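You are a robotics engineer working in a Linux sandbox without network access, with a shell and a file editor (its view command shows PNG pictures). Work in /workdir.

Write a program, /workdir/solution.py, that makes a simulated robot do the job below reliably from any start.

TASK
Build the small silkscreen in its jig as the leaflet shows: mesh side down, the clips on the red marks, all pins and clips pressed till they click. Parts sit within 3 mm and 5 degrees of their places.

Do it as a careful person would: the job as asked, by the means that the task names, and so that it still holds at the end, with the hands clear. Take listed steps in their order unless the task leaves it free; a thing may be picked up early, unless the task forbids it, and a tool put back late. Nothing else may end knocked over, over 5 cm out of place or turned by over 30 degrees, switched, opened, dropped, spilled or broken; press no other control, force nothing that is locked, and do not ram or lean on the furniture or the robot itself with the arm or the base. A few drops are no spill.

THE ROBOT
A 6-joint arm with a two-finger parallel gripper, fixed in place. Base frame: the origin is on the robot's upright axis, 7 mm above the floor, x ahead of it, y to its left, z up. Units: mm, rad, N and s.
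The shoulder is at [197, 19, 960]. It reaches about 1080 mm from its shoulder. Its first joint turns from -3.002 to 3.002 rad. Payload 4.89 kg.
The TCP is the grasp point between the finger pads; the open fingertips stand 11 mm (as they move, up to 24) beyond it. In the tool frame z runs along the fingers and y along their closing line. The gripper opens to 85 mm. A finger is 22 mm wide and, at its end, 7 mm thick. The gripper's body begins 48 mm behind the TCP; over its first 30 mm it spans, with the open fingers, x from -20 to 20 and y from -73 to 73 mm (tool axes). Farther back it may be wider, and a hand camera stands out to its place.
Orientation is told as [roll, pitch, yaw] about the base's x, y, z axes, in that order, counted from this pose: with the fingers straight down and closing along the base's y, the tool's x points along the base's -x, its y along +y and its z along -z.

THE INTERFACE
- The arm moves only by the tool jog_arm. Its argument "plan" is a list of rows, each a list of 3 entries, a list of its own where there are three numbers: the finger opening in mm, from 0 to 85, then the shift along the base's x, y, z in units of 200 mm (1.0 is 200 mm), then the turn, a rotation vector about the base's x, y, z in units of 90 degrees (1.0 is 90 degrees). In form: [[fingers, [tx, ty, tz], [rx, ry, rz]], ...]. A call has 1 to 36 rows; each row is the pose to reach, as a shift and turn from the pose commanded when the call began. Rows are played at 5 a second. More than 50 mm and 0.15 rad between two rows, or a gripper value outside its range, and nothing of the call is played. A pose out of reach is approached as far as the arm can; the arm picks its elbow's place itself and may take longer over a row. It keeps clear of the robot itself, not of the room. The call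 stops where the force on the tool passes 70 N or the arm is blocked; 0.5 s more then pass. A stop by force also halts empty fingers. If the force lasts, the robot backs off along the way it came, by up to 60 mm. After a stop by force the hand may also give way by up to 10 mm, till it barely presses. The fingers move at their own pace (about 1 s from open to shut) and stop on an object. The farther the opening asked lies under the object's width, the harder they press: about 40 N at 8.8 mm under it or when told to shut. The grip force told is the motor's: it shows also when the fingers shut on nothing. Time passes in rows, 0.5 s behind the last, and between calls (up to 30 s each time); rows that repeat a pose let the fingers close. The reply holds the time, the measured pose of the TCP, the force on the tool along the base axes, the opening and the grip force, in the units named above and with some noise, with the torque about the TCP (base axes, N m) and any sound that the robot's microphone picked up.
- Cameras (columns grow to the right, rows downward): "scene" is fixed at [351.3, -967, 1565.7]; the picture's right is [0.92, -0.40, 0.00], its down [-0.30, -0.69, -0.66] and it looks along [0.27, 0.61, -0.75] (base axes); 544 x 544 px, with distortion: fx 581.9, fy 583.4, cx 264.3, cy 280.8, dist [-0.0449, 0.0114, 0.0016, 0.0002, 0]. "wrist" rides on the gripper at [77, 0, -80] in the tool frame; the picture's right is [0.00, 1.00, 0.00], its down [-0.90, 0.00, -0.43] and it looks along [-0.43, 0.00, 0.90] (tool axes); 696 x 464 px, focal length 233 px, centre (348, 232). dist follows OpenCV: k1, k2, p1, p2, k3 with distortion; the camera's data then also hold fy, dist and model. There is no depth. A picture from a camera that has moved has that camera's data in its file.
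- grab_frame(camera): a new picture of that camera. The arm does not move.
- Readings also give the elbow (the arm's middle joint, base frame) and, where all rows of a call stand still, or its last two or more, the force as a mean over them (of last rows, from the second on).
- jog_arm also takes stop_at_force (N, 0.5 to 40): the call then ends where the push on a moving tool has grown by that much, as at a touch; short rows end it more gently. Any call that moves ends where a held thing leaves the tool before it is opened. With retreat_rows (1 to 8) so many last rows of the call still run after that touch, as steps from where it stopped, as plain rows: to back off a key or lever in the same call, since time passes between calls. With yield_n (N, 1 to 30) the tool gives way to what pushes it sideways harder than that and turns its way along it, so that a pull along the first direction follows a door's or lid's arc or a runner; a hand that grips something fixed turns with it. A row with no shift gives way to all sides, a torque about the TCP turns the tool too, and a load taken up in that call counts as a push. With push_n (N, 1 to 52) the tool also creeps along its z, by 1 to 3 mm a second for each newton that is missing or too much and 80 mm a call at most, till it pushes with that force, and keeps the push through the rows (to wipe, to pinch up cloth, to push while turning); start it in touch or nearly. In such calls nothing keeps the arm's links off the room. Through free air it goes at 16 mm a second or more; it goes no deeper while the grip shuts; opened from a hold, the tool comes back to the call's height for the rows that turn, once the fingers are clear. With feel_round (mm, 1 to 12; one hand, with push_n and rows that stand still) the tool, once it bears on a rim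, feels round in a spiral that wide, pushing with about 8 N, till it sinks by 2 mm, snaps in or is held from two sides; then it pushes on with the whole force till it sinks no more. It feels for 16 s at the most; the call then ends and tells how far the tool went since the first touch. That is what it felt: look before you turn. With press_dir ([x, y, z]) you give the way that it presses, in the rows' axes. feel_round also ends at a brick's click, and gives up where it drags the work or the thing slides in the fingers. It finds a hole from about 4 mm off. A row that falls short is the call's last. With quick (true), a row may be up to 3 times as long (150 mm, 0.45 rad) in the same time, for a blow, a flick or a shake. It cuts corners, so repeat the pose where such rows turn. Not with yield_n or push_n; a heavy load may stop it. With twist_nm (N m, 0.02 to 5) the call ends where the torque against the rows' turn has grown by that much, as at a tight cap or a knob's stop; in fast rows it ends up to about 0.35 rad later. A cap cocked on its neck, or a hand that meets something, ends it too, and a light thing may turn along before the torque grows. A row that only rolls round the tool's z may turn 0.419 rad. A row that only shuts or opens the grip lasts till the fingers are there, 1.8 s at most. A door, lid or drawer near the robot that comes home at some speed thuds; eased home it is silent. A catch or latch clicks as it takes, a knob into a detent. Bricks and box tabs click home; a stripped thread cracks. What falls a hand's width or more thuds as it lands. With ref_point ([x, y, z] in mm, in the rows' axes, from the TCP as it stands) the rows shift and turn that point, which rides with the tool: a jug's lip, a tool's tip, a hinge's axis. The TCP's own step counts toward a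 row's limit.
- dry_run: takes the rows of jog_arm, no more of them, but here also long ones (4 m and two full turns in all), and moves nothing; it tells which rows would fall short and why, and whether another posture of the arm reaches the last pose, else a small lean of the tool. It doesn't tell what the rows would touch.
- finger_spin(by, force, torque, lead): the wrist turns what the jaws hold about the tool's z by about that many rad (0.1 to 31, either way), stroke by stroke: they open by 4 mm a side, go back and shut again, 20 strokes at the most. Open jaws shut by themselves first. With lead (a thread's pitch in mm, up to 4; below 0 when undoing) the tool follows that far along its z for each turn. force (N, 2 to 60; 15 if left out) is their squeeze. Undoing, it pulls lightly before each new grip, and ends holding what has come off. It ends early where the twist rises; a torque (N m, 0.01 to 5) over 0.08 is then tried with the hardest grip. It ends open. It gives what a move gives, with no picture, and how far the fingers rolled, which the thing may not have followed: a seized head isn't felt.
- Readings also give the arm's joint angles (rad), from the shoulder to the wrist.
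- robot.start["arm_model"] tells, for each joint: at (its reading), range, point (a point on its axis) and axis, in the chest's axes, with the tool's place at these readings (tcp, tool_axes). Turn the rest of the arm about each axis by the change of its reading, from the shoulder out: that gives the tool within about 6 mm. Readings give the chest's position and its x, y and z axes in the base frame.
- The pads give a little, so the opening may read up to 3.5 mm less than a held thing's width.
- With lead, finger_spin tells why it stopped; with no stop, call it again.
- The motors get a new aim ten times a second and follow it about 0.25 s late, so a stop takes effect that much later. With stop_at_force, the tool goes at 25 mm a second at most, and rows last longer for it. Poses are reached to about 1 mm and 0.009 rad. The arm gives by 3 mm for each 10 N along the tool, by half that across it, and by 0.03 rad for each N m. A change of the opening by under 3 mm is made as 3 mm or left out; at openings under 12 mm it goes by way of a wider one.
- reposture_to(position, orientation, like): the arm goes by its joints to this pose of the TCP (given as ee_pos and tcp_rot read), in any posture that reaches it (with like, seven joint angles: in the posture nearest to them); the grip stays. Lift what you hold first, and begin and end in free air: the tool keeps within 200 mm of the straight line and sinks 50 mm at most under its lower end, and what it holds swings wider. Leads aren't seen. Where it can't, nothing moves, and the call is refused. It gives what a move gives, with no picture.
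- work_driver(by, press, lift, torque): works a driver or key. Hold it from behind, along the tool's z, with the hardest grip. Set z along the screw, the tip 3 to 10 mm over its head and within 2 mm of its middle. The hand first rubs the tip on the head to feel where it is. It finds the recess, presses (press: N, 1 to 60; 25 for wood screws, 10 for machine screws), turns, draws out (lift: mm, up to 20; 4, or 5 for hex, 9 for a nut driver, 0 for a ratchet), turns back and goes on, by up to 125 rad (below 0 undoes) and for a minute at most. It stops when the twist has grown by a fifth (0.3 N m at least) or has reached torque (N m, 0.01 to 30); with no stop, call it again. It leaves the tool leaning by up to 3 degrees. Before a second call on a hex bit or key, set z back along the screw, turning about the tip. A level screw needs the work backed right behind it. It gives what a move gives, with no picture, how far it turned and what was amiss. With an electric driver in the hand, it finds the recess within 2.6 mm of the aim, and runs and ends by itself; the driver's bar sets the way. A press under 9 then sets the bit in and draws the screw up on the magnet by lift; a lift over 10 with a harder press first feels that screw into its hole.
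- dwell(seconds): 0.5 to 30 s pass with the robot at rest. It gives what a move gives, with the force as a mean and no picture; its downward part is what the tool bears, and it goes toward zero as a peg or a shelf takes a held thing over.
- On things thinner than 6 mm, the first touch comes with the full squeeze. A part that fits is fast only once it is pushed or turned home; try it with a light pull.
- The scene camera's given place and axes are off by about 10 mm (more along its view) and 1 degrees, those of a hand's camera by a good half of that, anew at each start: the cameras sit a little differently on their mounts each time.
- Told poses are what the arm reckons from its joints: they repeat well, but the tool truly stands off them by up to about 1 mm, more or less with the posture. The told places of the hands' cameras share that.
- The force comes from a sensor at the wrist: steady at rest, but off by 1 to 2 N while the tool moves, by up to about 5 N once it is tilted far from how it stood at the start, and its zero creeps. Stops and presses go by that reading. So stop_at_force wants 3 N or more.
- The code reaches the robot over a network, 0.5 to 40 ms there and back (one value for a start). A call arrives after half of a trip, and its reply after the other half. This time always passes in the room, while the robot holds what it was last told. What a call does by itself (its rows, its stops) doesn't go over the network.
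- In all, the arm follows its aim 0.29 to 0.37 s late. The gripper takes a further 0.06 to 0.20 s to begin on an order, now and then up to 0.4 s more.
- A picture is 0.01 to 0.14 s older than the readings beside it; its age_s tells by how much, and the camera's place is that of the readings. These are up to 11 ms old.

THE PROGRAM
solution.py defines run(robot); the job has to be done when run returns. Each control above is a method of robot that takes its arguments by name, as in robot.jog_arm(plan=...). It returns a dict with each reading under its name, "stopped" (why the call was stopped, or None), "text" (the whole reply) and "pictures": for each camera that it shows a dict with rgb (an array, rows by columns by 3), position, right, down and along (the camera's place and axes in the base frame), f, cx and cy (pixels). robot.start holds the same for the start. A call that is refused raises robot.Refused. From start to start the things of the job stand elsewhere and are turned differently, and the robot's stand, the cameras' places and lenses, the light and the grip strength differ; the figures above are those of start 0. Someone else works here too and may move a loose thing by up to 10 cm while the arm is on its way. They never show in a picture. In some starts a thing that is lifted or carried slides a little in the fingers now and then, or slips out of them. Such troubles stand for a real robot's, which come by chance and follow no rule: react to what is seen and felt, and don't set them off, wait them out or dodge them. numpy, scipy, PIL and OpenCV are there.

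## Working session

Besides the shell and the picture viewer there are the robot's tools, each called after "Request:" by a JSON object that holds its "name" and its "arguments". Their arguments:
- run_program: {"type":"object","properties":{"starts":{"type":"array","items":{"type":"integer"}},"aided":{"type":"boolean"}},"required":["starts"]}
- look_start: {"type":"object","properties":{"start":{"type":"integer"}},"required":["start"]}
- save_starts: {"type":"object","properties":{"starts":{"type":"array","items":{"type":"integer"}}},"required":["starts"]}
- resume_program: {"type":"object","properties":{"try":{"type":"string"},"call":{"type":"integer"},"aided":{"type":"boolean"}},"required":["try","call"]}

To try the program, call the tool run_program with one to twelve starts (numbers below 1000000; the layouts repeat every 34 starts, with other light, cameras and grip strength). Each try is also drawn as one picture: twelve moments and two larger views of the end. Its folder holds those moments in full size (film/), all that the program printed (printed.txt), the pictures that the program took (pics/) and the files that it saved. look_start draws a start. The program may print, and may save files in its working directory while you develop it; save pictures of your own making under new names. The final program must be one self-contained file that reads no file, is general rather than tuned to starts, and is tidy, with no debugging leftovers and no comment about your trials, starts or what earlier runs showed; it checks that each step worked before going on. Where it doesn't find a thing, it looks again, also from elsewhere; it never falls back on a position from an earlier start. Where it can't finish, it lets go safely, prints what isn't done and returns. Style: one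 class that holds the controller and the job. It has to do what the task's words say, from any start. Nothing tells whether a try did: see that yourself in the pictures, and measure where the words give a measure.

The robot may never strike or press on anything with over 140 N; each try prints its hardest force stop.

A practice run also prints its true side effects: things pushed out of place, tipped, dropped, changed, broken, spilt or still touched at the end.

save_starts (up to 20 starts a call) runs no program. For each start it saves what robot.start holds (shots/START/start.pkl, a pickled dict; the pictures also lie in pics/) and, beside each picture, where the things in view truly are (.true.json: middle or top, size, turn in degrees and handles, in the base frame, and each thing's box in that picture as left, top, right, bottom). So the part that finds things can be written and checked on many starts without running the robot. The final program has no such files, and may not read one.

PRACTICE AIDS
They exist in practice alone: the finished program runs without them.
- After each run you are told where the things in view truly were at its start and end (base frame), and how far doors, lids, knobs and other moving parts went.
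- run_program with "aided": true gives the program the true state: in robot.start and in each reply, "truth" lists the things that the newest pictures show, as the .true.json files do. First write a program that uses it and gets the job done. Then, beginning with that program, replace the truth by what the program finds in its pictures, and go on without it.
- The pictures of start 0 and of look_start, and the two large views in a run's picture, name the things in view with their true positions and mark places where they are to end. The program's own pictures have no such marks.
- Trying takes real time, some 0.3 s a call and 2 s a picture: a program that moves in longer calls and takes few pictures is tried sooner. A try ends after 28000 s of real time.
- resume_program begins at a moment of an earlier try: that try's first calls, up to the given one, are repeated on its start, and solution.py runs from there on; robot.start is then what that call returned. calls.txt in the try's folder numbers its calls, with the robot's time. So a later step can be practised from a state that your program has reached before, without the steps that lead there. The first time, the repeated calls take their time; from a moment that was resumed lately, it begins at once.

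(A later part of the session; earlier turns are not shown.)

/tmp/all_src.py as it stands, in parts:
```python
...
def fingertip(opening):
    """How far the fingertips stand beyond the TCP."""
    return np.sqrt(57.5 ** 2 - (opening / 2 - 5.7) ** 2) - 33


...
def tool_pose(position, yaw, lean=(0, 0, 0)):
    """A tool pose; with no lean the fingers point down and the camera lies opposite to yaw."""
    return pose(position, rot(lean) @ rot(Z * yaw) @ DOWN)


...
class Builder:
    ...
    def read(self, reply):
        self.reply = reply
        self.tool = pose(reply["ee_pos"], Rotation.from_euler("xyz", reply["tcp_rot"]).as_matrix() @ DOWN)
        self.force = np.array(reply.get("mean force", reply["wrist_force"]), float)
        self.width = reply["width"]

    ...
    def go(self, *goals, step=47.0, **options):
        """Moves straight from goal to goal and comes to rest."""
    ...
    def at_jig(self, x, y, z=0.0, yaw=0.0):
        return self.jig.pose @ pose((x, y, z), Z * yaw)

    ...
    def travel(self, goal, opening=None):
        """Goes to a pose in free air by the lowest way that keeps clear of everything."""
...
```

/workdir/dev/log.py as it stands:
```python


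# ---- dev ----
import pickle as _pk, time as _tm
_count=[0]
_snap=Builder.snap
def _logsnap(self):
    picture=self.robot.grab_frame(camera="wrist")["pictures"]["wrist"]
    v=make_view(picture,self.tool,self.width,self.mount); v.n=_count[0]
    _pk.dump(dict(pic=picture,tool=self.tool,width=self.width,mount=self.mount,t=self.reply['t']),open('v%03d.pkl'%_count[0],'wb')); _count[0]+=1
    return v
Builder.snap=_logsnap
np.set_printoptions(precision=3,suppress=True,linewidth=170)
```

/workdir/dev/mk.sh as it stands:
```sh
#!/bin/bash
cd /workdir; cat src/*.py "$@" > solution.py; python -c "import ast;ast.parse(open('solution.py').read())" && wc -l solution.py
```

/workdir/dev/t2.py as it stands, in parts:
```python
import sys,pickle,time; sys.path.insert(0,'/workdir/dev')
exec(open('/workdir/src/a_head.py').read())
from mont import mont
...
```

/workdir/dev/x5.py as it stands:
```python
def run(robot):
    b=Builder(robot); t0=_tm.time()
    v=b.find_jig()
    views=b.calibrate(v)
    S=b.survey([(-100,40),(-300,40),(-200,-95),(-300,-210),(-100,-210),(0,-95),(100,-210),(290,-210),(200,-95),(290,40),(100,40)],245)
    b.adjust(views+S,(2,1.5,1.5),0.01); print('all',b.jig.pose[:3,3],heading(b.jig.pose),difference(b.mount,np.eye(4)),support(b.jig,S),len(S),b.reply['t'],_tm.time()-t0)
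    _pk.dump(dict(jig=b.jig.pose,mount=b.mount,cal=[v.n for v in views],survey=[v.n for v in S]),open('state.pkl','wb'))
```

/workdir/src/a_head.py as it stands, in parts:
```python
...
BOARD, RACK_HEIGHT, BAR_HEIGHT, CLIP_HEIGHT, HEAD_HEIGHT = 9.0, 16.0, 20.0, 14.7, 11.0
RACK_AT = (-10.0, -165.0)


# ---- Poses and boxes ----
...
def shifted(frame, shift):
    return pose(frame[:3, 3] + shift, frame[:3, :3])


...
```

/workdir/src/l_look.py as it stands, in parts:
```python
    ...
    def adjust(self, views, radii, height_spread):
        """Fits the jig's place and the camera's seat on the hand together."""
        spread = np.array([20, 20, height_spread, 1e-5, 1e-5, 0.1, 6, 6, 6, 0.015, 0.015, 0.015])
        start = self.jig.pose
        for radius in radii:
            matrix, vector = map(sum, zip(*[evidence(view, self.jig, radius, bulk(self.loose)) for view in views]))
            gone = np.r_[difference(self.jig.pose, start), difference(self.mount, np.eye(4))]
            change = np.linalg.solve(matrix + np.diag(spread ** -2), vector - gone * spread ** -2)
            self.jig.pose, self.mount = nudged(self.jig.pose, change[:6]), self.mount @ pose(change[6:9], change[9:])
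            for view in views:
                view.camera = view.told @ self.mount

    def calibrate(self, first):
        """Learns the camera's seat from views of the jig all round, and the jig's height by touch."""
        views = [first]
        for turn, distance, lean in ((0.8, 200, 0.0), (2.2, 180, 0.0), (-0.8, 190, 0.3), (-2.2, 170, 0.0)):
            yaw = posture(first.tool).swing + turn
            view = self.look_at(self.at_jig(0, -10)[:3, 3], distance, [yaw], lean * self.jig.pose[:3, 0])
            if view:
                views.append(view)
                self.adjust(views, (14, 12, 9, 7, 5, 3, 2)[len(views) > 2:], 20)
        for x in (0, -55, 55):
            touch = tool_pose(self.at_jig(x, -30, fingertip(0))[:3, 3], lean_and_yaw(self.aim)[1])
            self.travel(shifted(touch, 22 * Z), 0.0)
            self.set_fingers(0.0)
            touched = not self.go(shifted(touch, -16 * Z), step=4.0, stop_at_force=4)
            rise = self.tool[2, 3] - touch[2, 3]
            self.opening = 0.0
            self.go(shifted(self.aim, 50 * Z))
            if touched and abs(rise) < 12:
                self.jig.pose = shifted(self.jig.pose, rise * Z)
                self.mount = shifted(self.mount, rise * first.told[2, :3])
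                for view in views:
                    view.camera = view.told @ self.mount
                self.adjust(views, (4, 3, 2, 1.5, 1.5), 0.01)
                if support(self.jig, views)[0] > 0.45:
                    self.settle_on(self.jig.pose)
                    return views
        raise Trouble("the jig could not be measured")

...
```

Request:
{"name": "run_program", "arguments": {"starts": [0,1,2,3,4,5,6,7,8,9,10,11]}}

```text
start 0: the program ran to its end; ended at 55 s after 38 calls; force stops 0; side effects: none; picture: runs/010_start0/film.png
truly, at the start (base frame, mm): long frame bar middle [687.0, -241.0, 743.0], turned -1.0 degrees; short frame bar middle [470.0, -180.0, 743.0], turned -83.0 degrees; long frame bar middle [541.0, -201.0, 743.0], turned 96.0 degrees; short frame bar middle [724.0, -95.0, 743.0], turned -162.0 degrees; yellow mesh panel middle [739.0, -644.0, 743.0], turned -86.0 degrees; corner pin middle [493.0, -485.0, 740.0], turned 90.0 degrees; corner pin middle [490.0, -292.0, 741.0], turned 164.0 degrees; corner pin middle [634.0, -189.0, 740.0], turned -22.0 degrees; corner pin middle [558.0, -518.0, 740.0], turned 99.0 degrees; red frame clip middle [509.0, -599.0, 741.0], turned -42.0 degrees; red frame clip middle [578.0, -451.0, 741.0], turned -140.0 degrees; red frame clip middle [541.0, -676.0, 741.0], turned 50.0 degrees; red frame clip middle [621.0, -587.0, 741.0], turned -82.0 degrees
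truly, at the end (base frame, mm): long frame bar middle [687.0, -241.0, 743.0], turned -1.0 degrees; short frame bar middle [470.0, -180.0, 743.0], turned -83.0 degrees; long frame bar middle [541.0, -201.0, 743.0], turned 96.0 degrees; short frame bar middle [724.0, -95.0, 743.0], turned -162.0 degrees; yellow mesh panel middle [739.0, -644.0, 743.0], turned -86.0 degrees; corner pin middle [493.0, -485.0, 740.0], turned 90.0 degrees; corner pin middle [490.0, -292.0, 741.0], turned 164.0 degrees; corner pin middle [634.0, -189.0, 740.0], turned -22.0 degrees; corner pin middle [558.0, -518.0, 740.0], turned 99.0 degrees; red frame clip middle [509.0, -599.0, 741.0], turned -42.0 degrees; red frame clip middle [578.0, -451.0, 741.0], turned -140.0 degrees; red frame clip middle [541.0, -676.0, 741.0], turned 50.0 degrees; red frame clip middle [621.0, -587.0, 741.0], turned -82.0 degrees; silkscreen leaflet middle [927.0, -388.0, 866.0], turned -84.0 degrees; worn rubber middle [736.0, -784.0, 738.0], turned 5.0 degrees
all [ 695.122 -395.418  741.383] -1.490018792273744 [ 2.077 -5.178 -2.021 -0.001 -0.002  0.006] (np.float64(0.861684891606492), 1079) 11 54.9 65.95761036872864

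start 1: the program ran to its end; ended at 56 s after 38 calls; force stops 0; side effects: none; picture: runs/010_start1/film.png
truly, at the start (base frame, mm): long frame bar middle [343.0, 587.0, 749.0], turned 81.0 degrees; short frame bar middle [283.0, 359.0, 749.0], turned 179.0 degrees; long frame bar middle [514.0, 694.0, 749.0], turned -176.0 degrees; short frame bar middle [234.0, 479.0, 749.0], turned 88.0 degrees; yellow mesh panel middle [721.0, 597.0, 749.0], turned 87.0 degrees; corner pin middle [701.0, 428.0, 746.0], turned -120.0 degrees; corner pin middle [748.0, 421.0, 747.0], turned -123.0 degrees; corner pin middle [323.0, 441.0, 746.0], turned 69.0 degrees; corner pin middle [603.0, 382.0, 747.0], turned -147.0 degrees; red frame clip middle [825.0, 434.0, 747.0], turned -22.0 degrees; red frame clip middle [827.0, 649.0, 747.0], turned 22.0 degrees; red frame clip middle [646.0, 440.0, 747.0], turned 136.0 degrees; red frame clip middle [409.0, 368.0, 747.0], turned -164.0 degrees
truly, at the end (base frame, mm): long frame bar middle [343.0, 587.0, 749.0], turned 81.0 degrees; short frame bar middle [283.0, 359.0, 749.0], turned 179.0 degrees; long frame bar middle [514.0, 694.0, 749.0], turned -176.0 degrees; short frame bar middle [234.0, 479.0, 749.0], turned 88.0 degrees; yellow mesh panel middle [721.0, 597.0, 749.0], turned 87.0 degrees; corner pin middle [701.0, 428.0, 746.0], turned -120.0 degrees; corner pin middle [748.0, 421.0, 747.0], turned -123.0 degrees; corner pin middle [323.0, 441.0, 746.0], turned 69.0 degrees; corner pin middle [603.0, 382.0, 747.0], turned -147.0 degrees; red frame clip middle [825.0, 434.0, 747.0], turned -22.0 degrees; red frame clip middle [827.0, 649.0, 747.0], turned 22.0 degrees; red frame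 clip middle [646.0, 440.0, 747.0], turned 136.0 degrees; red frame clip middle [409.0, 368.0, 747.0], turned -164.0 degrees; silkscreen leaflet middle [571.0, 839.0, 872.0], turned 5.0 degrees; worn rubber middle [900.0, 609.0, 744.0], turned 92.0 degrees
all [510.304 583.335 747.983] 0.0422019798554783 [-0.877  1.729  1.457  0.007  0.011  0.003] (np.float64(0.8796647954694455), 1048) 11 55.6 67.62609457969666

start 2: the program ran to its end; ended at 54 s after 38 calls; force stops 0; side effects: none; picture: runs/010_start2/film.png
truly, at the start (base frame, mm): long frame bar middle [599.0, -405.0, 740.0], turned -8.0 degrees; short frame bar middle [452.0, -283.0, 740.0], turned 73.0 degrees; long frame bar middle [613.0, -332.0, 740.0], turned 2.0 degrees; short frame bar middle [391.0, -317.0, 740.0], turned -95.0 degrees; yellow mesh panel middle [588.0, -799.0, 740.0], turned -9.0 degrees; corner pin middle [422.0, -656.0, 738.0], turned -2.0 degrees; corner pin middle [477.0, -603.0, 737.0], turned 20.0 degrees; corner pin middle [609.0, -438.0, 737.0], turned 89.0 degrees; corner pin middle [438.0, -700.0, 737.0], turned -167.0 degrees; red frame clip middle [462.0, -753.0, 738.0], turned -43.0 degrees; red frame clip middle [481.0, -465.0, 738.0], turned 125.0 degrees; red frame clip middle [362.0, -700.0, 738.0], turned -9.0 degrees; red frame clip middle [386.0, -836.0, 738.0], turned -164.0 degrees
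truly, at the end (base frame, mm): long frame bar middle [599.0, -405.0, 740.0], turned -8.0 degrees; short frame bar middle [452.0, -283.0, 740.0], turned 73.0 degrees; long frame bar middle [613.0, -332.0, 740.0], turned 2.0 degrees; short frame bar middle [391.0, -317.0, 740.0], turned -95.0 degrees; yellow mesh panel middle [588.0, -799.0, 740.0], turned -9.0 degrees; corner pin middle [422.0, -656.0, 738.0], turned -2.0 degrees; corner pin middle [477.0, -603.0, 737.0], turned 20.0 degrees; corner pin middle [609.0, -438.0, 737.0], turned 89.0 degrees; corner pin middle [438.0, -700.0, 737.0], turned -167.0 degrees; red frame clip middle [462.0, -753.0, 738.0], turned -43.0 degrees; red frame clip middle [481.0, -465.0, 738.0], turned 125.0 degrees; red frame clip middle [362.0, -700.0, 738.0], turned -9.0 degrees; red frame clip middle [386.0, -836.0, 738.0], turned -164.0 degrees; silkscreen leaflet middle [850.0, -674.0, 863.0], turned -86.0 degrees; worn rubber middle [566.0, -964.0, 735.0], turned -5.0 degrees
all [ 592.237 -573.212  738.683] -1.6660320245570908 [  0.8    -3.185 -13.004   0.008   0.002  -0.003] (np.float64(0.8867583218204856), 1084) 11 54.0 68.9386715888977

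start 3: the program ran to its end; ended at 56 s after 38 calls; force stops 0; side effects: none; picture: runs/010_start3/film.png
truly, at the start (base frame, mm): long frame bar middle [673.0, -376.0, 757.0], turned 10.0 degrees; short frame bar middle [389.0, -322.0, 757.0], turned -103.0 degrees; long frame bar middle [714.0, -289.0, 757.0], turned -164.0 degrees; short frame bar middle [460.0, -357.0, 757.0], turned -95.0 degrees; yellow mesh panel middle [654.0, -779.0, 757.0], turned -92.0 degrees; corner pin middle [385.0, -445.0, 754.0], turned 49.0 degrees; corner pin middle [479.0, -803.0, 755.0], turned 133.0 degrees; corner pin middle [388.0, -676.0, 754.0], turned -177.0 degrees; corner pin middle [527.0, -299.0, 754.0], turned 77.0 degrees; red frame clip middle [397.0, -566.0, 755.0], turned 12.0 degrees; red frame clip middle [431.0, -828.0, 755.0], turned -21.0 degrees; red frame clip middle [508.0, -699.0, 755.0], turned 45.0 degrees; red frame clip middle [556.0, -790.0, 755.0], turned -2.0 degrees; brass thumb nut middle [482.0, -29.0, 754.0], turned -88.0 degrees; green pilot lens middle [553.0, 4.0, 773.0], turned -88.0 degrees; brass thumb nut middle [480.0, 27.0, 754.0], turned -88.0 degrees
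truly, at the end (base frame, mm): long frame bar middle [673.0, -376.0, 757.0], turned 10.0 degrees; short frame bar middle [389.0, -322.0, 757.0], turned -103.0 degrees; long frame bar middle [714.0, -289.0, 757.0], turned -164.0 degrees; short frame bar middle [460.0, -357.0, 757.0], turned -95.0 degrees; yellow mesh panel middle [654.0, -779.0, 757.0], turned -92.0 degrees; corner pin middle [385.0, -445.0, 754.0], turned 49.0 degrees; corner pin middle [479.0, -803.0, 755.0], turned 133.0 degrees; corner pin middle [388.0, -676.0, 754.0], turned -177.0 degrees; corner pin middle [527.0, -299.0, 754.0], turned 77.0 degrees; red frame clip middle [397.0, -566.0, 755.0], turned 12.0 degrees; red frame clip middle [431.0, -828.0, 755.0], turned -21.0 degrees; red frame clip middle [508.0, -699.0, 755.0], turned 45.0 degrees; red frame clip middle [556.0, -790.0, 755.0], turned -2.0 degrees; silkscreen leaflet middle [850.0, -657.0, 880.0], turned -92.0 degrees; worn rubber middle [631.0, -948.0, 751.0], turned 2.0 degrees
all [ 609.35  -558.798  755.283] -1.5464759079911832 [-2.83   0.855 -8.08   0.004  0.012 -0.001] (np.float64(0.8617390446674524), 1006) 11 55.8 73.77627849578857

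start 4: the program ran to its end; ended at 54 s after 38 calls; force stops 0; side effects: none; picture: runs/010_start4/film.png
truly, at the start (base frame, mm): long frame bar middle [617.0, -370.0, 741.0], turned 7.0 degrees; short frame bar middle [413.0, -337.0, 741.0], turned -82.0 degrees; long frame bar middle [628.0, -310.0, 741.0], turned 5.0 degrees; short frame bar middle [463.0, -300.0, 741.0], turned -76.0 degrees; yellow mesh panel middle [690.0, -747.0, 742.0], turned 3.0 degrees; corner pin middle [489.0, -648.0, 738.0], turned -156.0 degrees; corner pin middle [637.0, -221.0, 739.0], turned 101.0 degrees; corner pin middle [544.0, -595.0, 743.0], turned 157.0 degrees; corner pin middle [390.0, -491.0, 738.0], turned -146.0 degrees; red frame clip middle [440.0, -676.0, 739.0], turned 79.0 degrees; red frame clip middle [549.0, -750.0, 739.0], turned 143.0 degrees; red frame clip middle [500.0, -695.0, 739.0], turned 145.0 degrees; red frame clip middle [562.0, -858.0, 739.0], turned -86.0 degrees; brass thumb nut middle [476.0, 3.0, 739.0], turned -85.0 degrees; green pilot lens middle [545.0, 41.0, 757.0], turned -85.0 degrees; brass thumb nut middle [471.0, 59.0, 739.0], turned -85.0 degrees
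truly, at the end (base frame, mm): long frame bar middle [617.0, -370.0, 741.0], turned 7.0 degrees; short frame bar middle [413.0, -337.0, 741.0], turned -82.0 degrees; long frame bar middle [628.0, -310.0, 741.0], turned 5.0 degrees; short frame bar middle [463.0, -300.0, 741.0], turned -76.0 degrees; yellow mesh panel middle [690.0, -747.0, 742.0], turned 3.0 degrees; corner pin middle [489.0, -648.0, 738.0], turned -156.0 degrees; corner pin middle [637.0, -221.0, 739.0], turned 101.0 degrees; corner pin middle [544.0, -595.0, 743.0], turned 157.0 degrees; corner pin middle [390.0, -491.0, 738.0], turned -146.0 degrees; red frame clip middle [440.0, -676.0, 739.0], turned 79.0 degrees; red frame clip middle [549.0, -750.0, 739.0], turned 143.0 degrees; red frame clip middle [500.0, -695.0, 739.0], turned 145.0 degrees; red frame clip middle [562.0, -858.0, 739.0], turned -86.0 degrees; silkscreen leaflet middle [894.0, -442.0, 864.0], turned -91.0 degrees; worn rubber middle [682.0, -905.0, 736.0], turned 5.0 degrees
all [ 638.07  -516.616  739.984] -1.4821098185965078 [ 0.931 -1.962  2.404  0.    -0.001  0.011] (np.float64(0.8582916326701783), 1040) 11 54.0 67.47348809242249

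start 5: the program ran to its end; ended at 55 s after 38 calls; force stops 0; side effects: none; picture: runs/010_start5/film.png
truly, at the start (base frame, mm): long frame bar middle [227.0, 584.0, 749.0], turned -81.0 degrees; short frame bar middle [150.0, 408.0, 749.0], turned -14.0 degrees; long frame bar middle [95.0, 578.0, 749.0], turned -84.0 degrees; short frame bar middle [152.0, 597.0, 749.0], turned -87.0 degrees; yellow mesh panel middle [593.0, 648.0, 749.0], turned 99.0 degrees; corner pin middle [298.0, 493.0, 746.0], turned 14.0 degrees; corner pin middle [648.0, 511.0, 746.0], turned -33.0 degrees; corner pin middle [514.0, 420.0, 746.0], turned -1.0 degrees; corner pin middle [452.0, 408.0, 746.0], turned 148.0 degrees; red frame clip middle [545.0, 492.0, 747.0], turned 176.0 degrees; red frame clip middle [280.0, 401.0, 747.0], turned -156.0 degrees; red frame clip middle [711.0, 609.0, 747.0], turned -118.0 degrees; red frame clip middle [609.0, 426.0, 747.0], turned -89.0 degrees
truly, at the end (base frame, mm): long frame bar middle [227.0, 584.0, 749.0], turned -81.0 degrees; short frame bar middle [150.0, 408.0, 749.0], turned -14.0 degrees; long frame bar middle [95.0, 578.0, 749.0], turned -84.0 degrees; short frame bar middle [152.0, 597.0, 749.0], turned -87.0 degrees; yellow mesh panel middle [593.0, 648.0, 749.0], turned 99.0 degrees; corner pin middle [298.0, 493.0, 746.0], turned 14.0 degrees; corner pin middle [648.0, 511.0, 746.0], turned -33.0 degrees; corner pin middle [514.0, 420.0, 746.0], turned -1.0 degrees; corner pin middle [452.0, 408.0, 746.0], turned 148.0 degrees; red frame clip middle [545.0, 492.0, 747.0], turned 176.0 degrees; red frame clip middle [280.0, 401.0, 747.0], turned -156.0 degrees; red frame clip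 middle [711.0, 609.0, 747.0], turned -118.0 degrees; red frame clip middle [609.0, 426.0, 747.0], turned -89.0 degrees; silkscreen leaflet middle [480.0, 862.0, 872.0], turned 13.0 degrees; worn rubber middle [785.0, 675.0, 743.0], turned 97.0 degrees
all [398.392 617.212 747.783] 0.1221240912739804 [ 1.149  0.448 -0.798  0.007 -0.004  0.001] (np.float64(0.8875566265140273), 1055) 11 55.4 70.44951272010803

start 6: the program ran to its end; ended at 56 s after 38 calls; force stops 0; side effects: none; picture: runs/010_start6/film.png
truly, at the start (base frame, mm): long frame bar middle [189.0, 569.0, 752.0], turned -92.0 degrees; short frame bar middle [365.0, 348.0, 752.0], turned -169.0 degrees; long frame bar middle [247.0, 577.0, 752.0], turned 91.0 degrees; short frame bar middle [248.0, 409.0, 752.0], turned -3.0 degrees; yellow mesh panel middle [700.0, 611.0, 753.0], turned 75.0 degrees; corner pin middle [598.0, 649.0, 749.0], turned 29.0 degrees; corner pin middle [632.0, 424.0, 750.0], turned 157.0 degrees; corner pin middle [307.0, 695.0, 749.0], turned 112.0 degrees; corner pin middle [295.0, 464.0, 749.0], turned -36.0 degrees; red frame clip middle [777.0, 462.0, 750.0], turned -155.0 degrees; red frame clip middle [316.0, 591.0, 750.0], turned 154.0 degrees; red frame clip middle [700.0, 394.0, 750.0], turned 141.0 degrees; red frame clip middle [571.0, 359.0, 750.0], turned 133.0 degrees
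truly, at the end (base frame, mm): long frame bar middle [189.0, 569.0, 752.0], turned -92.0 degrees; short frame bar middle [365.0, 348.0, 752.0], turned -169.0 degrees; long frame bar middle [247.0, 577.0, 752.0], turned 91.0 degrees; short frame bar middle [248.0, 409.0, 752.0], turned -3.0 degrees; yellow mesh panel middle [700.0, 611.0, 753.0], turned 75.0 degrees; corner pin middle [598.0, 649.0, 749.0], turned 29.0 degrees; corner pin middle [632.0, 424.0, 750.0], turned 157.0 degrees; corner pin middle [307.0, 695.0, 749.0], turned 112.0 degrees; corner pin middle [295.0, 464.0, 749.0], turned -36.0 degrees; red frame clip middle [777.0, 462.0, 750.0], turned -155.0 degrees; red frame clip middle [316.0, 591.0, 750.0], turned 154.0 degrees; red frame clip middle [700.0, 394.0, 750.0], turned 141.0 degrees; red frame clip middle [571.0, 359.0, 750.0], turned 133.0 degrees; silkscreen leaflet middle [423.0, 860.0, 875.0], turned 7.0 degrees; worn rubber middle [855.0, 589.0, 747.0], turned 91.0 degrees
all [464.377 572.802 750.984] 0.01642464556821558 [ 2.891 -1.122 -6.196  0.008 -0.002 -0.005] (np.float64(0.8689562370269919), 1079) 11 55.6 67.37992668151855

start 7: the program ran to its end; ended at 56 s after 37 calls; force stops 0; side effects: none; picture: runs/010_start7/film.png
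truly, at the start (base frame, mm): long frame bar middle [613.0, 206.0, 744.0], turned 176.0 degrees; short frame bar middle [545.0, 350.0, 744.0], turned -69.0 degrees; long frame bar middle [768.0, 269.0, 744.0], turned 7.0 degrees; short frame bar middle [826.0, 342.0, 744.0], turned 172.0 degrees; yellow mesh panel middle [760.0, -148.0, 744.0], turned 3.0 degrees; corner pin middle [642.0, 174.0, 749.0], turned 164.0 degrees; corner pin middle [617.0, 56.0, 742.0], turned -114.0 degrees; corner pin middle [857.0, -37.0, 742.0], turned -4.0 degrees; corner pin middle [550.0, 143.0, 741.0], turned -133.0 degrees; red frame clip middle [635.0, -235.0, 742.0], turned -75.0 degrees; red frame clip middle [550.0, -113.0, 742.0], turned 20.0 degrees; red frame clip middle [529.0, 56.0, 742.0], turned 33.0 degrees; red frame clip middle [786.0, -273.0, 742.0], turned -3.0 degrees; new rubber middle [567.0, -394.0, 739.0], turned -92.0 degrees; worn rubber middle [745.0, -341.0, 739.0], turned -2.0 degrees
truly, at the end (base frame, mm): long frame bar middle [613.0, 206.0, 744.0], turned 176.0 degrees; short frame bar middle [545.0, 350.0, 744.0], turned -69.0 degrees; long frame bar middle [768.0, 269.0, 744.0], turned 7.0 degrees; short frame bar middle [826.0, 342.0, 744.0], turned 172.0 degrees; yellow mesh panel middle [760.0, -148.0, 744.0], turned 3.0 degrees; corner pin middle [642.0, 174.0, 749.0], turned 164.0 degrees; corner pin middle [617.0, 56.0, 742.0], turned -114.0 degrees; corner pin middle [857.0, -37.0, 742.0], turned -4.0 degrees; corner pin middle [550.0, 143.0, 741.0], turned -133.0 degrees; red frame clip middle [635.0, -235.0, 742.0], turned -75.0 degrees; red frame clip middle [550.0, -113.0, 742.0], turned 20.0 degrees; red frame clip middle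 [529.0, 56.0, 742.0], turned 33.0 degrees; red frame clip middle [786.0, -273.0, 742.0], turned -3.0 degrees; silkscreen leaflet middle [1031.0, -19.0, 867.0], turned -88.0 degrees; worn rubber middle [745.0, -341.0, 739.0], turned -2.0 degrees
all [746.3    50.851 742.783] -1.6000922259820587 [ 1.862 -1.975  7.542 -0.007 -0.003  0.003] (np.float64(0.8905446202792098), 1056) 11 55.6 68.0775830745697

start 8: the program ran to its end; ended at 56 s after 38 calls; force stops 0; side effects: none; picture: runs/010_start8/film.png
truly, at the start (base frame, mm): long frame bar middle [714.0, -173.0, 742.0], turned 16.0 degrees; short frame bar middle [453.0, -278.0, 742.0], turned 85.0 degrees; long frame bar middle [697.0, -241.0, 742.0], turned 4.0 degrees; short frame bar middle [547.0, -256.0, 742.0], turned -73.0 degrees; yellow mesh panel middle [687.0, -674.0, 742.0], turned 4.0 degrees; corner pin middle [529.0, -689.0, 739.0], turned -72.0 degrees; corner pin middle [488.0, -535.0, 740.0], turned 152.0 degrees; corner pin middle [582.0, -550.0, 743.0], turned 162.0 degrees; corner pin middle [553.0, -498.0, 739.0], turned 37.0 degrees; red frame clip middle [509.0, -743.0, 740.0], turned 15.0 degrees; red frame clip middle [612.0, -778.0, 740.0], turned -103.0 degrees; red frame clip middle [490.0, -631.0, 740.0], turned -105.0 degrees; red frame clip middle [632.0, -333.0, 740.0], turned 145.0 degrees; green pilot lens middle [608.0, 85.0, 758.0], turned -87.0 degrees; brass thumb nut middle [538.0, 50.0, 740.0], turned -87.0 degrees; red fuse carrier middle [606.0, 125.0, 753.0], turned -87.0 degrees
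truly, at the end (base frame, mm): long frame bar middle [714.0, -173.0, 742.0], turned 16.0 degrees; short frame bar middle [453.0, -278.0, 742.0], turned 85.0 degrees; long frame bar middle [697.0, -241.0, 742.0], turned 4.0 degrees; short frame bar middle [547.0, -256.0, 742.0], turned -73.0 degrees; yellow mesh panel middle [687.0, -674.0, 742.0], turned 4.0 degrees; corner pin middle [529.0, -689.0, 739.0], turned -72.0 degrees; corner pin middle [488.0, -535.0, 740.0], turned 152.0 degrees; corner pin middle [582.0, -550.0, 743.0], turned 162.0 degrees; corner pin middle [553.0, -498.0, 739.0], turned 37.0 degrees; red frame clip middle [509.0, -743.0, 740.0], turned 15.0 degrees; red frame clip middle [612.0, -778.0, 740.0], turned -103.0 degrees; red frame clip middle [490.0, -631.0, 740.0], turned -105.0 degrees; red frame clip middle [632.0, -333.0, 740.0], turned 145.0 degrees; silkscreen leaflet middle [971.0, -443.0, 865.0], turned -77.0 degrees; worn rubber middle [712.0, -865.0, 737.0], turned 3.0 degrees
all [ 681.321 -474.897  740.683] -1.5167839902550755 [-1.929 -4.249 -6.359 -0.004 -0.006 -0.007] (np.float64(0.8648848975863347), 1057) 11 55.6 71.50411081314087

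start 9: the program ran to its end; ended at 55 s after 38 calls; force stops 0; side effects: none; picture: runs/010_start9/film.png
truly, at the start (base frame, mm): long frame bar middle [674.0, -381.0, 750.0], turned 8.0 degrees; short frame bar middle [470.0, -319.0, 750.0], turned -89.0 degrees; long frame bar middle [723.0, -280.0, 750.0], turned 168.0 degrees; short frame bar middle [536.0, -332.0, 750.0], turned -90.0 degrees; yellow mesh panel middle [691.0, -738.0, 750.0], turned -179.0 degrees; corner pin middle [504.0, -728.0, 747.0], turned -39.0 degrees; corner pin middle [419.0, -320.0, 748.0], turned -155.0 degrees; corner pin middle [517.0, -532.0, 748.0], turned 21.0 degrees; corner pin middle [434.0, -688.0, 747.0], turned -162.0 degrees; red frame clip middle [428.0, -516.0, 748.0], turned -74.0 degrees; red frame clip middle [555.0, -730.0, 748.0], turned 157.0 degrees; red frame clip middle [458.0, -848.0, 748.0], turned -139.0 degrees; red frame clip middle [529.0, -620.0, 748.0], turned 4.0 degrees; brass thumb nut middle [558.0, -16.0, 748.0], turned -92.0 degrees; green pilot lens middle [632.0, 12.0, 766.0], turned -92.0 degrees; red fuse carrier middle [633.0, 52.0, 761.0], turned -92.0 degrees
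truly, at the end (base frame, mm): long frame bar middle [674.0, -381.0, 750.0], turned 8.0 degrees; short frame bar middle [470.0, -319.0, 750.0], turned -89.0 degrees; long frame bar middle [723.0, -280.0, 750.0], turned 168.0 degrees; short frame bar middle [536.0, -332.0, 750.0], turned -90.0 degrees; yellow mesh panel middle [691.0, -738.0, 750.0], turned -179.0 degrees; corner pin middle [504.0, -728.0, 747.0], turned -39.0 degrees; corner pin middle [419.0, -320.0, 748.0], turned -155.0 degrees; corner pin middle [517.0, -532.0, 748.0], turned 21.0 degrees; corner pin middle [434.0, -688.0, 747.0], turned -162.0 degrees; red frame clip middle [428.0, -516.0, 748.0], turned -74.0 degrees; red frame clip middle [555.0, -730.0, 748.0], turned 157.0 degrees; red frame clip middle [458.0, -848.0, 748.0], turned -139.0 degrees; red frame clip middle [529.0, -620.0, 748.0], turned 4.0 degrees; silkscreen leaflet middle [934.0, -623.0, 873.0], turned -99.0 degrees; worn rubber middle [648.0, -943.0, 745.0], turned -2.0 degrees
all [ 652.323 -552.235  748.783] -1.6094694576317454 [ -7.805   2.908 -17.346   0.     -0.008   0.   ] (np.float64(0.8243405572196799), 1012) 11 54.8 66.58449220657349

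start 10: the program ran to its end; ended at 57 s after 38 calls; force stops 0; side effects: none; picture: runs/010_start10/film.png
truly, at the start (base frame, mm): long frame bar middle [709.0, -331.0, 744.0], turned 3.0 degrees; short frame bar middle [660.0, -185.0, 744.0], turned -171.0 degrees; long frame bar middle [689.0, -280.0, 744.0], turned 5.0 degrees; short frame bar middle [538.0, -293.0, 744.0], turned -96.0 degrees; yellow mesh panel middle [717.0, -714.0, 744.0], turned -14.0 degrees; corner pin middle [486.0, -537.0, 741.0], turned -165.0 degrees; corner pin middle [589.0, -247.0, 742.0], turned -91.0 degrees; corner pin middle [567.0, -743.0, 741.0], turned -68.0 degrees; corner pin middle [736.0, -231.0, 741.0], turned -47.0 degrees; red frame clip middle [491.0, -674.0, 741.0], turned 138.0 degrees; red frame clip middle [569.0, -641.0, 741.0], turned -14.0 degrees; red frame clip middle [579.0, -440.0, 741.0], turned -86.0 degrees; red frame clip middle [581.0, -519.0, 741.0], turned -34.0 degrees; green pilot lens middle [611.0, 60.0, 759.0], turned -85.0 degrees; brass thumb nut middle [541.0, 24.0, 741.0], turned -85.0 degrees; red fuse carrier middle [607.0, 100.0, 755.0], turned -85.0 degrees
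truly, at the end (base frame, mm): long frame bar middle [709.0, -331.0, 744.0], turned 3.0 degrees; short frame bar middle [660.0, -185.0, 744.0], turned -171.0 degrees; long frame bar middle [689.0, -280.0, 744.0], turned 5.0 degrees; short frame bar middle [538.0, -293.0, 744.0], turned -96.0 degrees; yellow mesh panel middle [717.0, -714.0, 744.0], turned -14.0 degrees; corner pin middle [486.0, -537.0, 741.0], turned -165.0 degrees; corner pin middle [589.0, -247.0, 742.0], turned -91.0 degrees; corner pin middle [567.0, -743.0, 741.0], turned -68.0 degrees; corner pin middle [736.0, -231.0, 741.0], turned -47.0 degrees; red frame clip middle [491.0, -674.0, 741.0], turned 138.0 degrees; red frame clip middle [569.0, -641.0, 741.0], turned -14.0 degrees; red frame clip middle [579.0, -440.0, 741.0], turned -86.0 degrees; red frame clip middle [581.0, -519.0, 741.0], turned -34.0 degrees; silkscreen leaflet middle [953.0, -574.0, 866.0], turned -78.0 degrees; worn rubber middle [742.0, -886.0, 738.0], turned 5.0 degrees
all [ 699.421 -497.785  742.683] -1.489137982620311 [  1.555  -2.709 -13.274  -0.002  -0.002  -0.001] (np.float64(0.8799168864633224), 1061) 11 57.0 67.88949656486511

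start 11: the program ran to its end; ended at 55 s after 38 calls; force stops 0; side effects: none; picture: runs/010_start11/film.png
truly, at the start (base frame, mm): long frame bar middle [560.0, -506.0, 745.0], turned -6.0 degrees; short frame bar middle [312.0, -354.0, 745.0], turned 112.0 degrees; long frame bar middle [606.0, -429.0, 745.0], turned 169.0 degrees; short frame bar middle [418.0, -430.0, 745.0], turned -96.0 degrees; yellow mesh panel middle [515.0, -926.0, 745.0], turned 97.0 degrees; corner pin middle [610.0, -371.0, 742.0], turned -90.0 degrees; corner pin middle [316.0, -818.0, 743.0], turned -132.0 degrees; corner pin middle [326.0, -759.0, 742.0], turned 137.0 degrees; corner pin middle [459.0, -391.0, 742.0], turned 1.0 degrees; red frame clip middle [309.0, -692.0, 742.0], turned 129.0 degrees; red frame clip middle [311.0, -947.0, 742.0], turned 90.0 degrees; red frame clip middle [414.0, -625.0, 742.0], turned -152.0 degrees; red frame clip middle [412.0, -764.0, 742.0], turned -176.0 degrees; green pilot lens middle [554.0, -105.0, 761.0], turned -96.0 degrees; brass thumb nut middle [479.0, -128.0, 742.0], turned -96.0 degrees; framed glass middle [680.0, -228.0, 741.0], turned -6.0 degrees
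truly, at the end (base frame, mm): long frame bar middle [560.0, -506.0, 745.0], turned -6.0 degrees; short frame bar middle [312.0, -354.0, 745.0], turned 112.0 degrees; long frame bar middle [606.0, -429.0, 745.0], turned 169.0 degrees; short frame bar middle [418.0, -430.0, 745.0], turned -96.0 degrees; yellow mesh panel middle [515.0, -926.0, 745.0], turned 97.0 degrees; corner pin middle [316.0, -818.0, 743.0], turned -132.0 degrees; corner pin middle [326.0, -759.0, 742.0], turned 137.0 degrees; corner pin middle [459.0, -391.0, 742.0], turned 1.0 degrees; red frame clip middle [309.0, -692.0, 742.0], turned 129.0 degrees; red frame clip middle [311.0, -947.0, 742.0], turned 90.0 degrees; red frame clip middle [414.0, -625.0, 742.0], turned -152.0 degrees; red frame clip middle [412.0, -764.0, 742.0], turned -176.0 degrees; silkscreen leaflet middle [778.0, -696.0, 868.0], turned -96.0 degrees; worn rubber middle [503.0, -1059.0, 739.0], turned -6.0 degrees
all [ 535.436 -669.554  744.483] -1.6793993987857805 [  6.542   1.428 -15.023   0.011  -0.004   0.004] (np.float64(0.8487400193906927), 1023) 11 55.2 72.35646057128906
```

```bash
cd /workdir; python - <<'E'
s=open('src/l_look.py').read()
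s=s.replace("touch = tool_pose(self.at_jig(x, -30, fingertip(0))[:3, 3]","touch = tool_pose(self.at_jig(x, -30, fingertip(0) - PAD_GIVE)[:3, 3]")
s=s.replace("self.travel(shifted(touch, 22 * Z), 0.0)","self.travel(shifted(touch, 30 * Z), 0.0)").replace("shifted(touch, -16 * Z), step=4.0","shifted(touch, -20 * Z), step=4.0")
s=s.replace("            self.opening = 0.0\n            self.go(shifted(self.aim, 50 * Z))","            self.go(shifted(self.aim, 50 * Z))")
s=s.replace("spread = np.array([20, 20, height_spread, 1e-5, 1e-5, 0.1, 6, 6, 6,","spread = np.array([20, 20, height_spread, 1e-5, 1e-5, 0.1, 6, 6, 12,")
open('src/l_look.py','w').write(s)
s=open('src/a_head.py').read()
s=s.replace("RACK_AT = (-10.0, -165.0)\n","RACK_AT = (-10.0, -165.0)\nPAD_GIVE = 0.3\n")
open('src/a_head.py','w').write(s)
E
sed -i "s/print('all',b.jig.pose\[:3,3\],heading(b.jig.pose),/print(b.jig.pose[2,3].round(1),/; s/support(b.jig,S),len(S),b.reply\['t'\],_tm.time()-t0)/round(support(b.jig,S)[0],2),len(S))/" dev/x5.py; dev/mk.sh dev/log.py dev/x5.py
```

```text
657 solution.py
```

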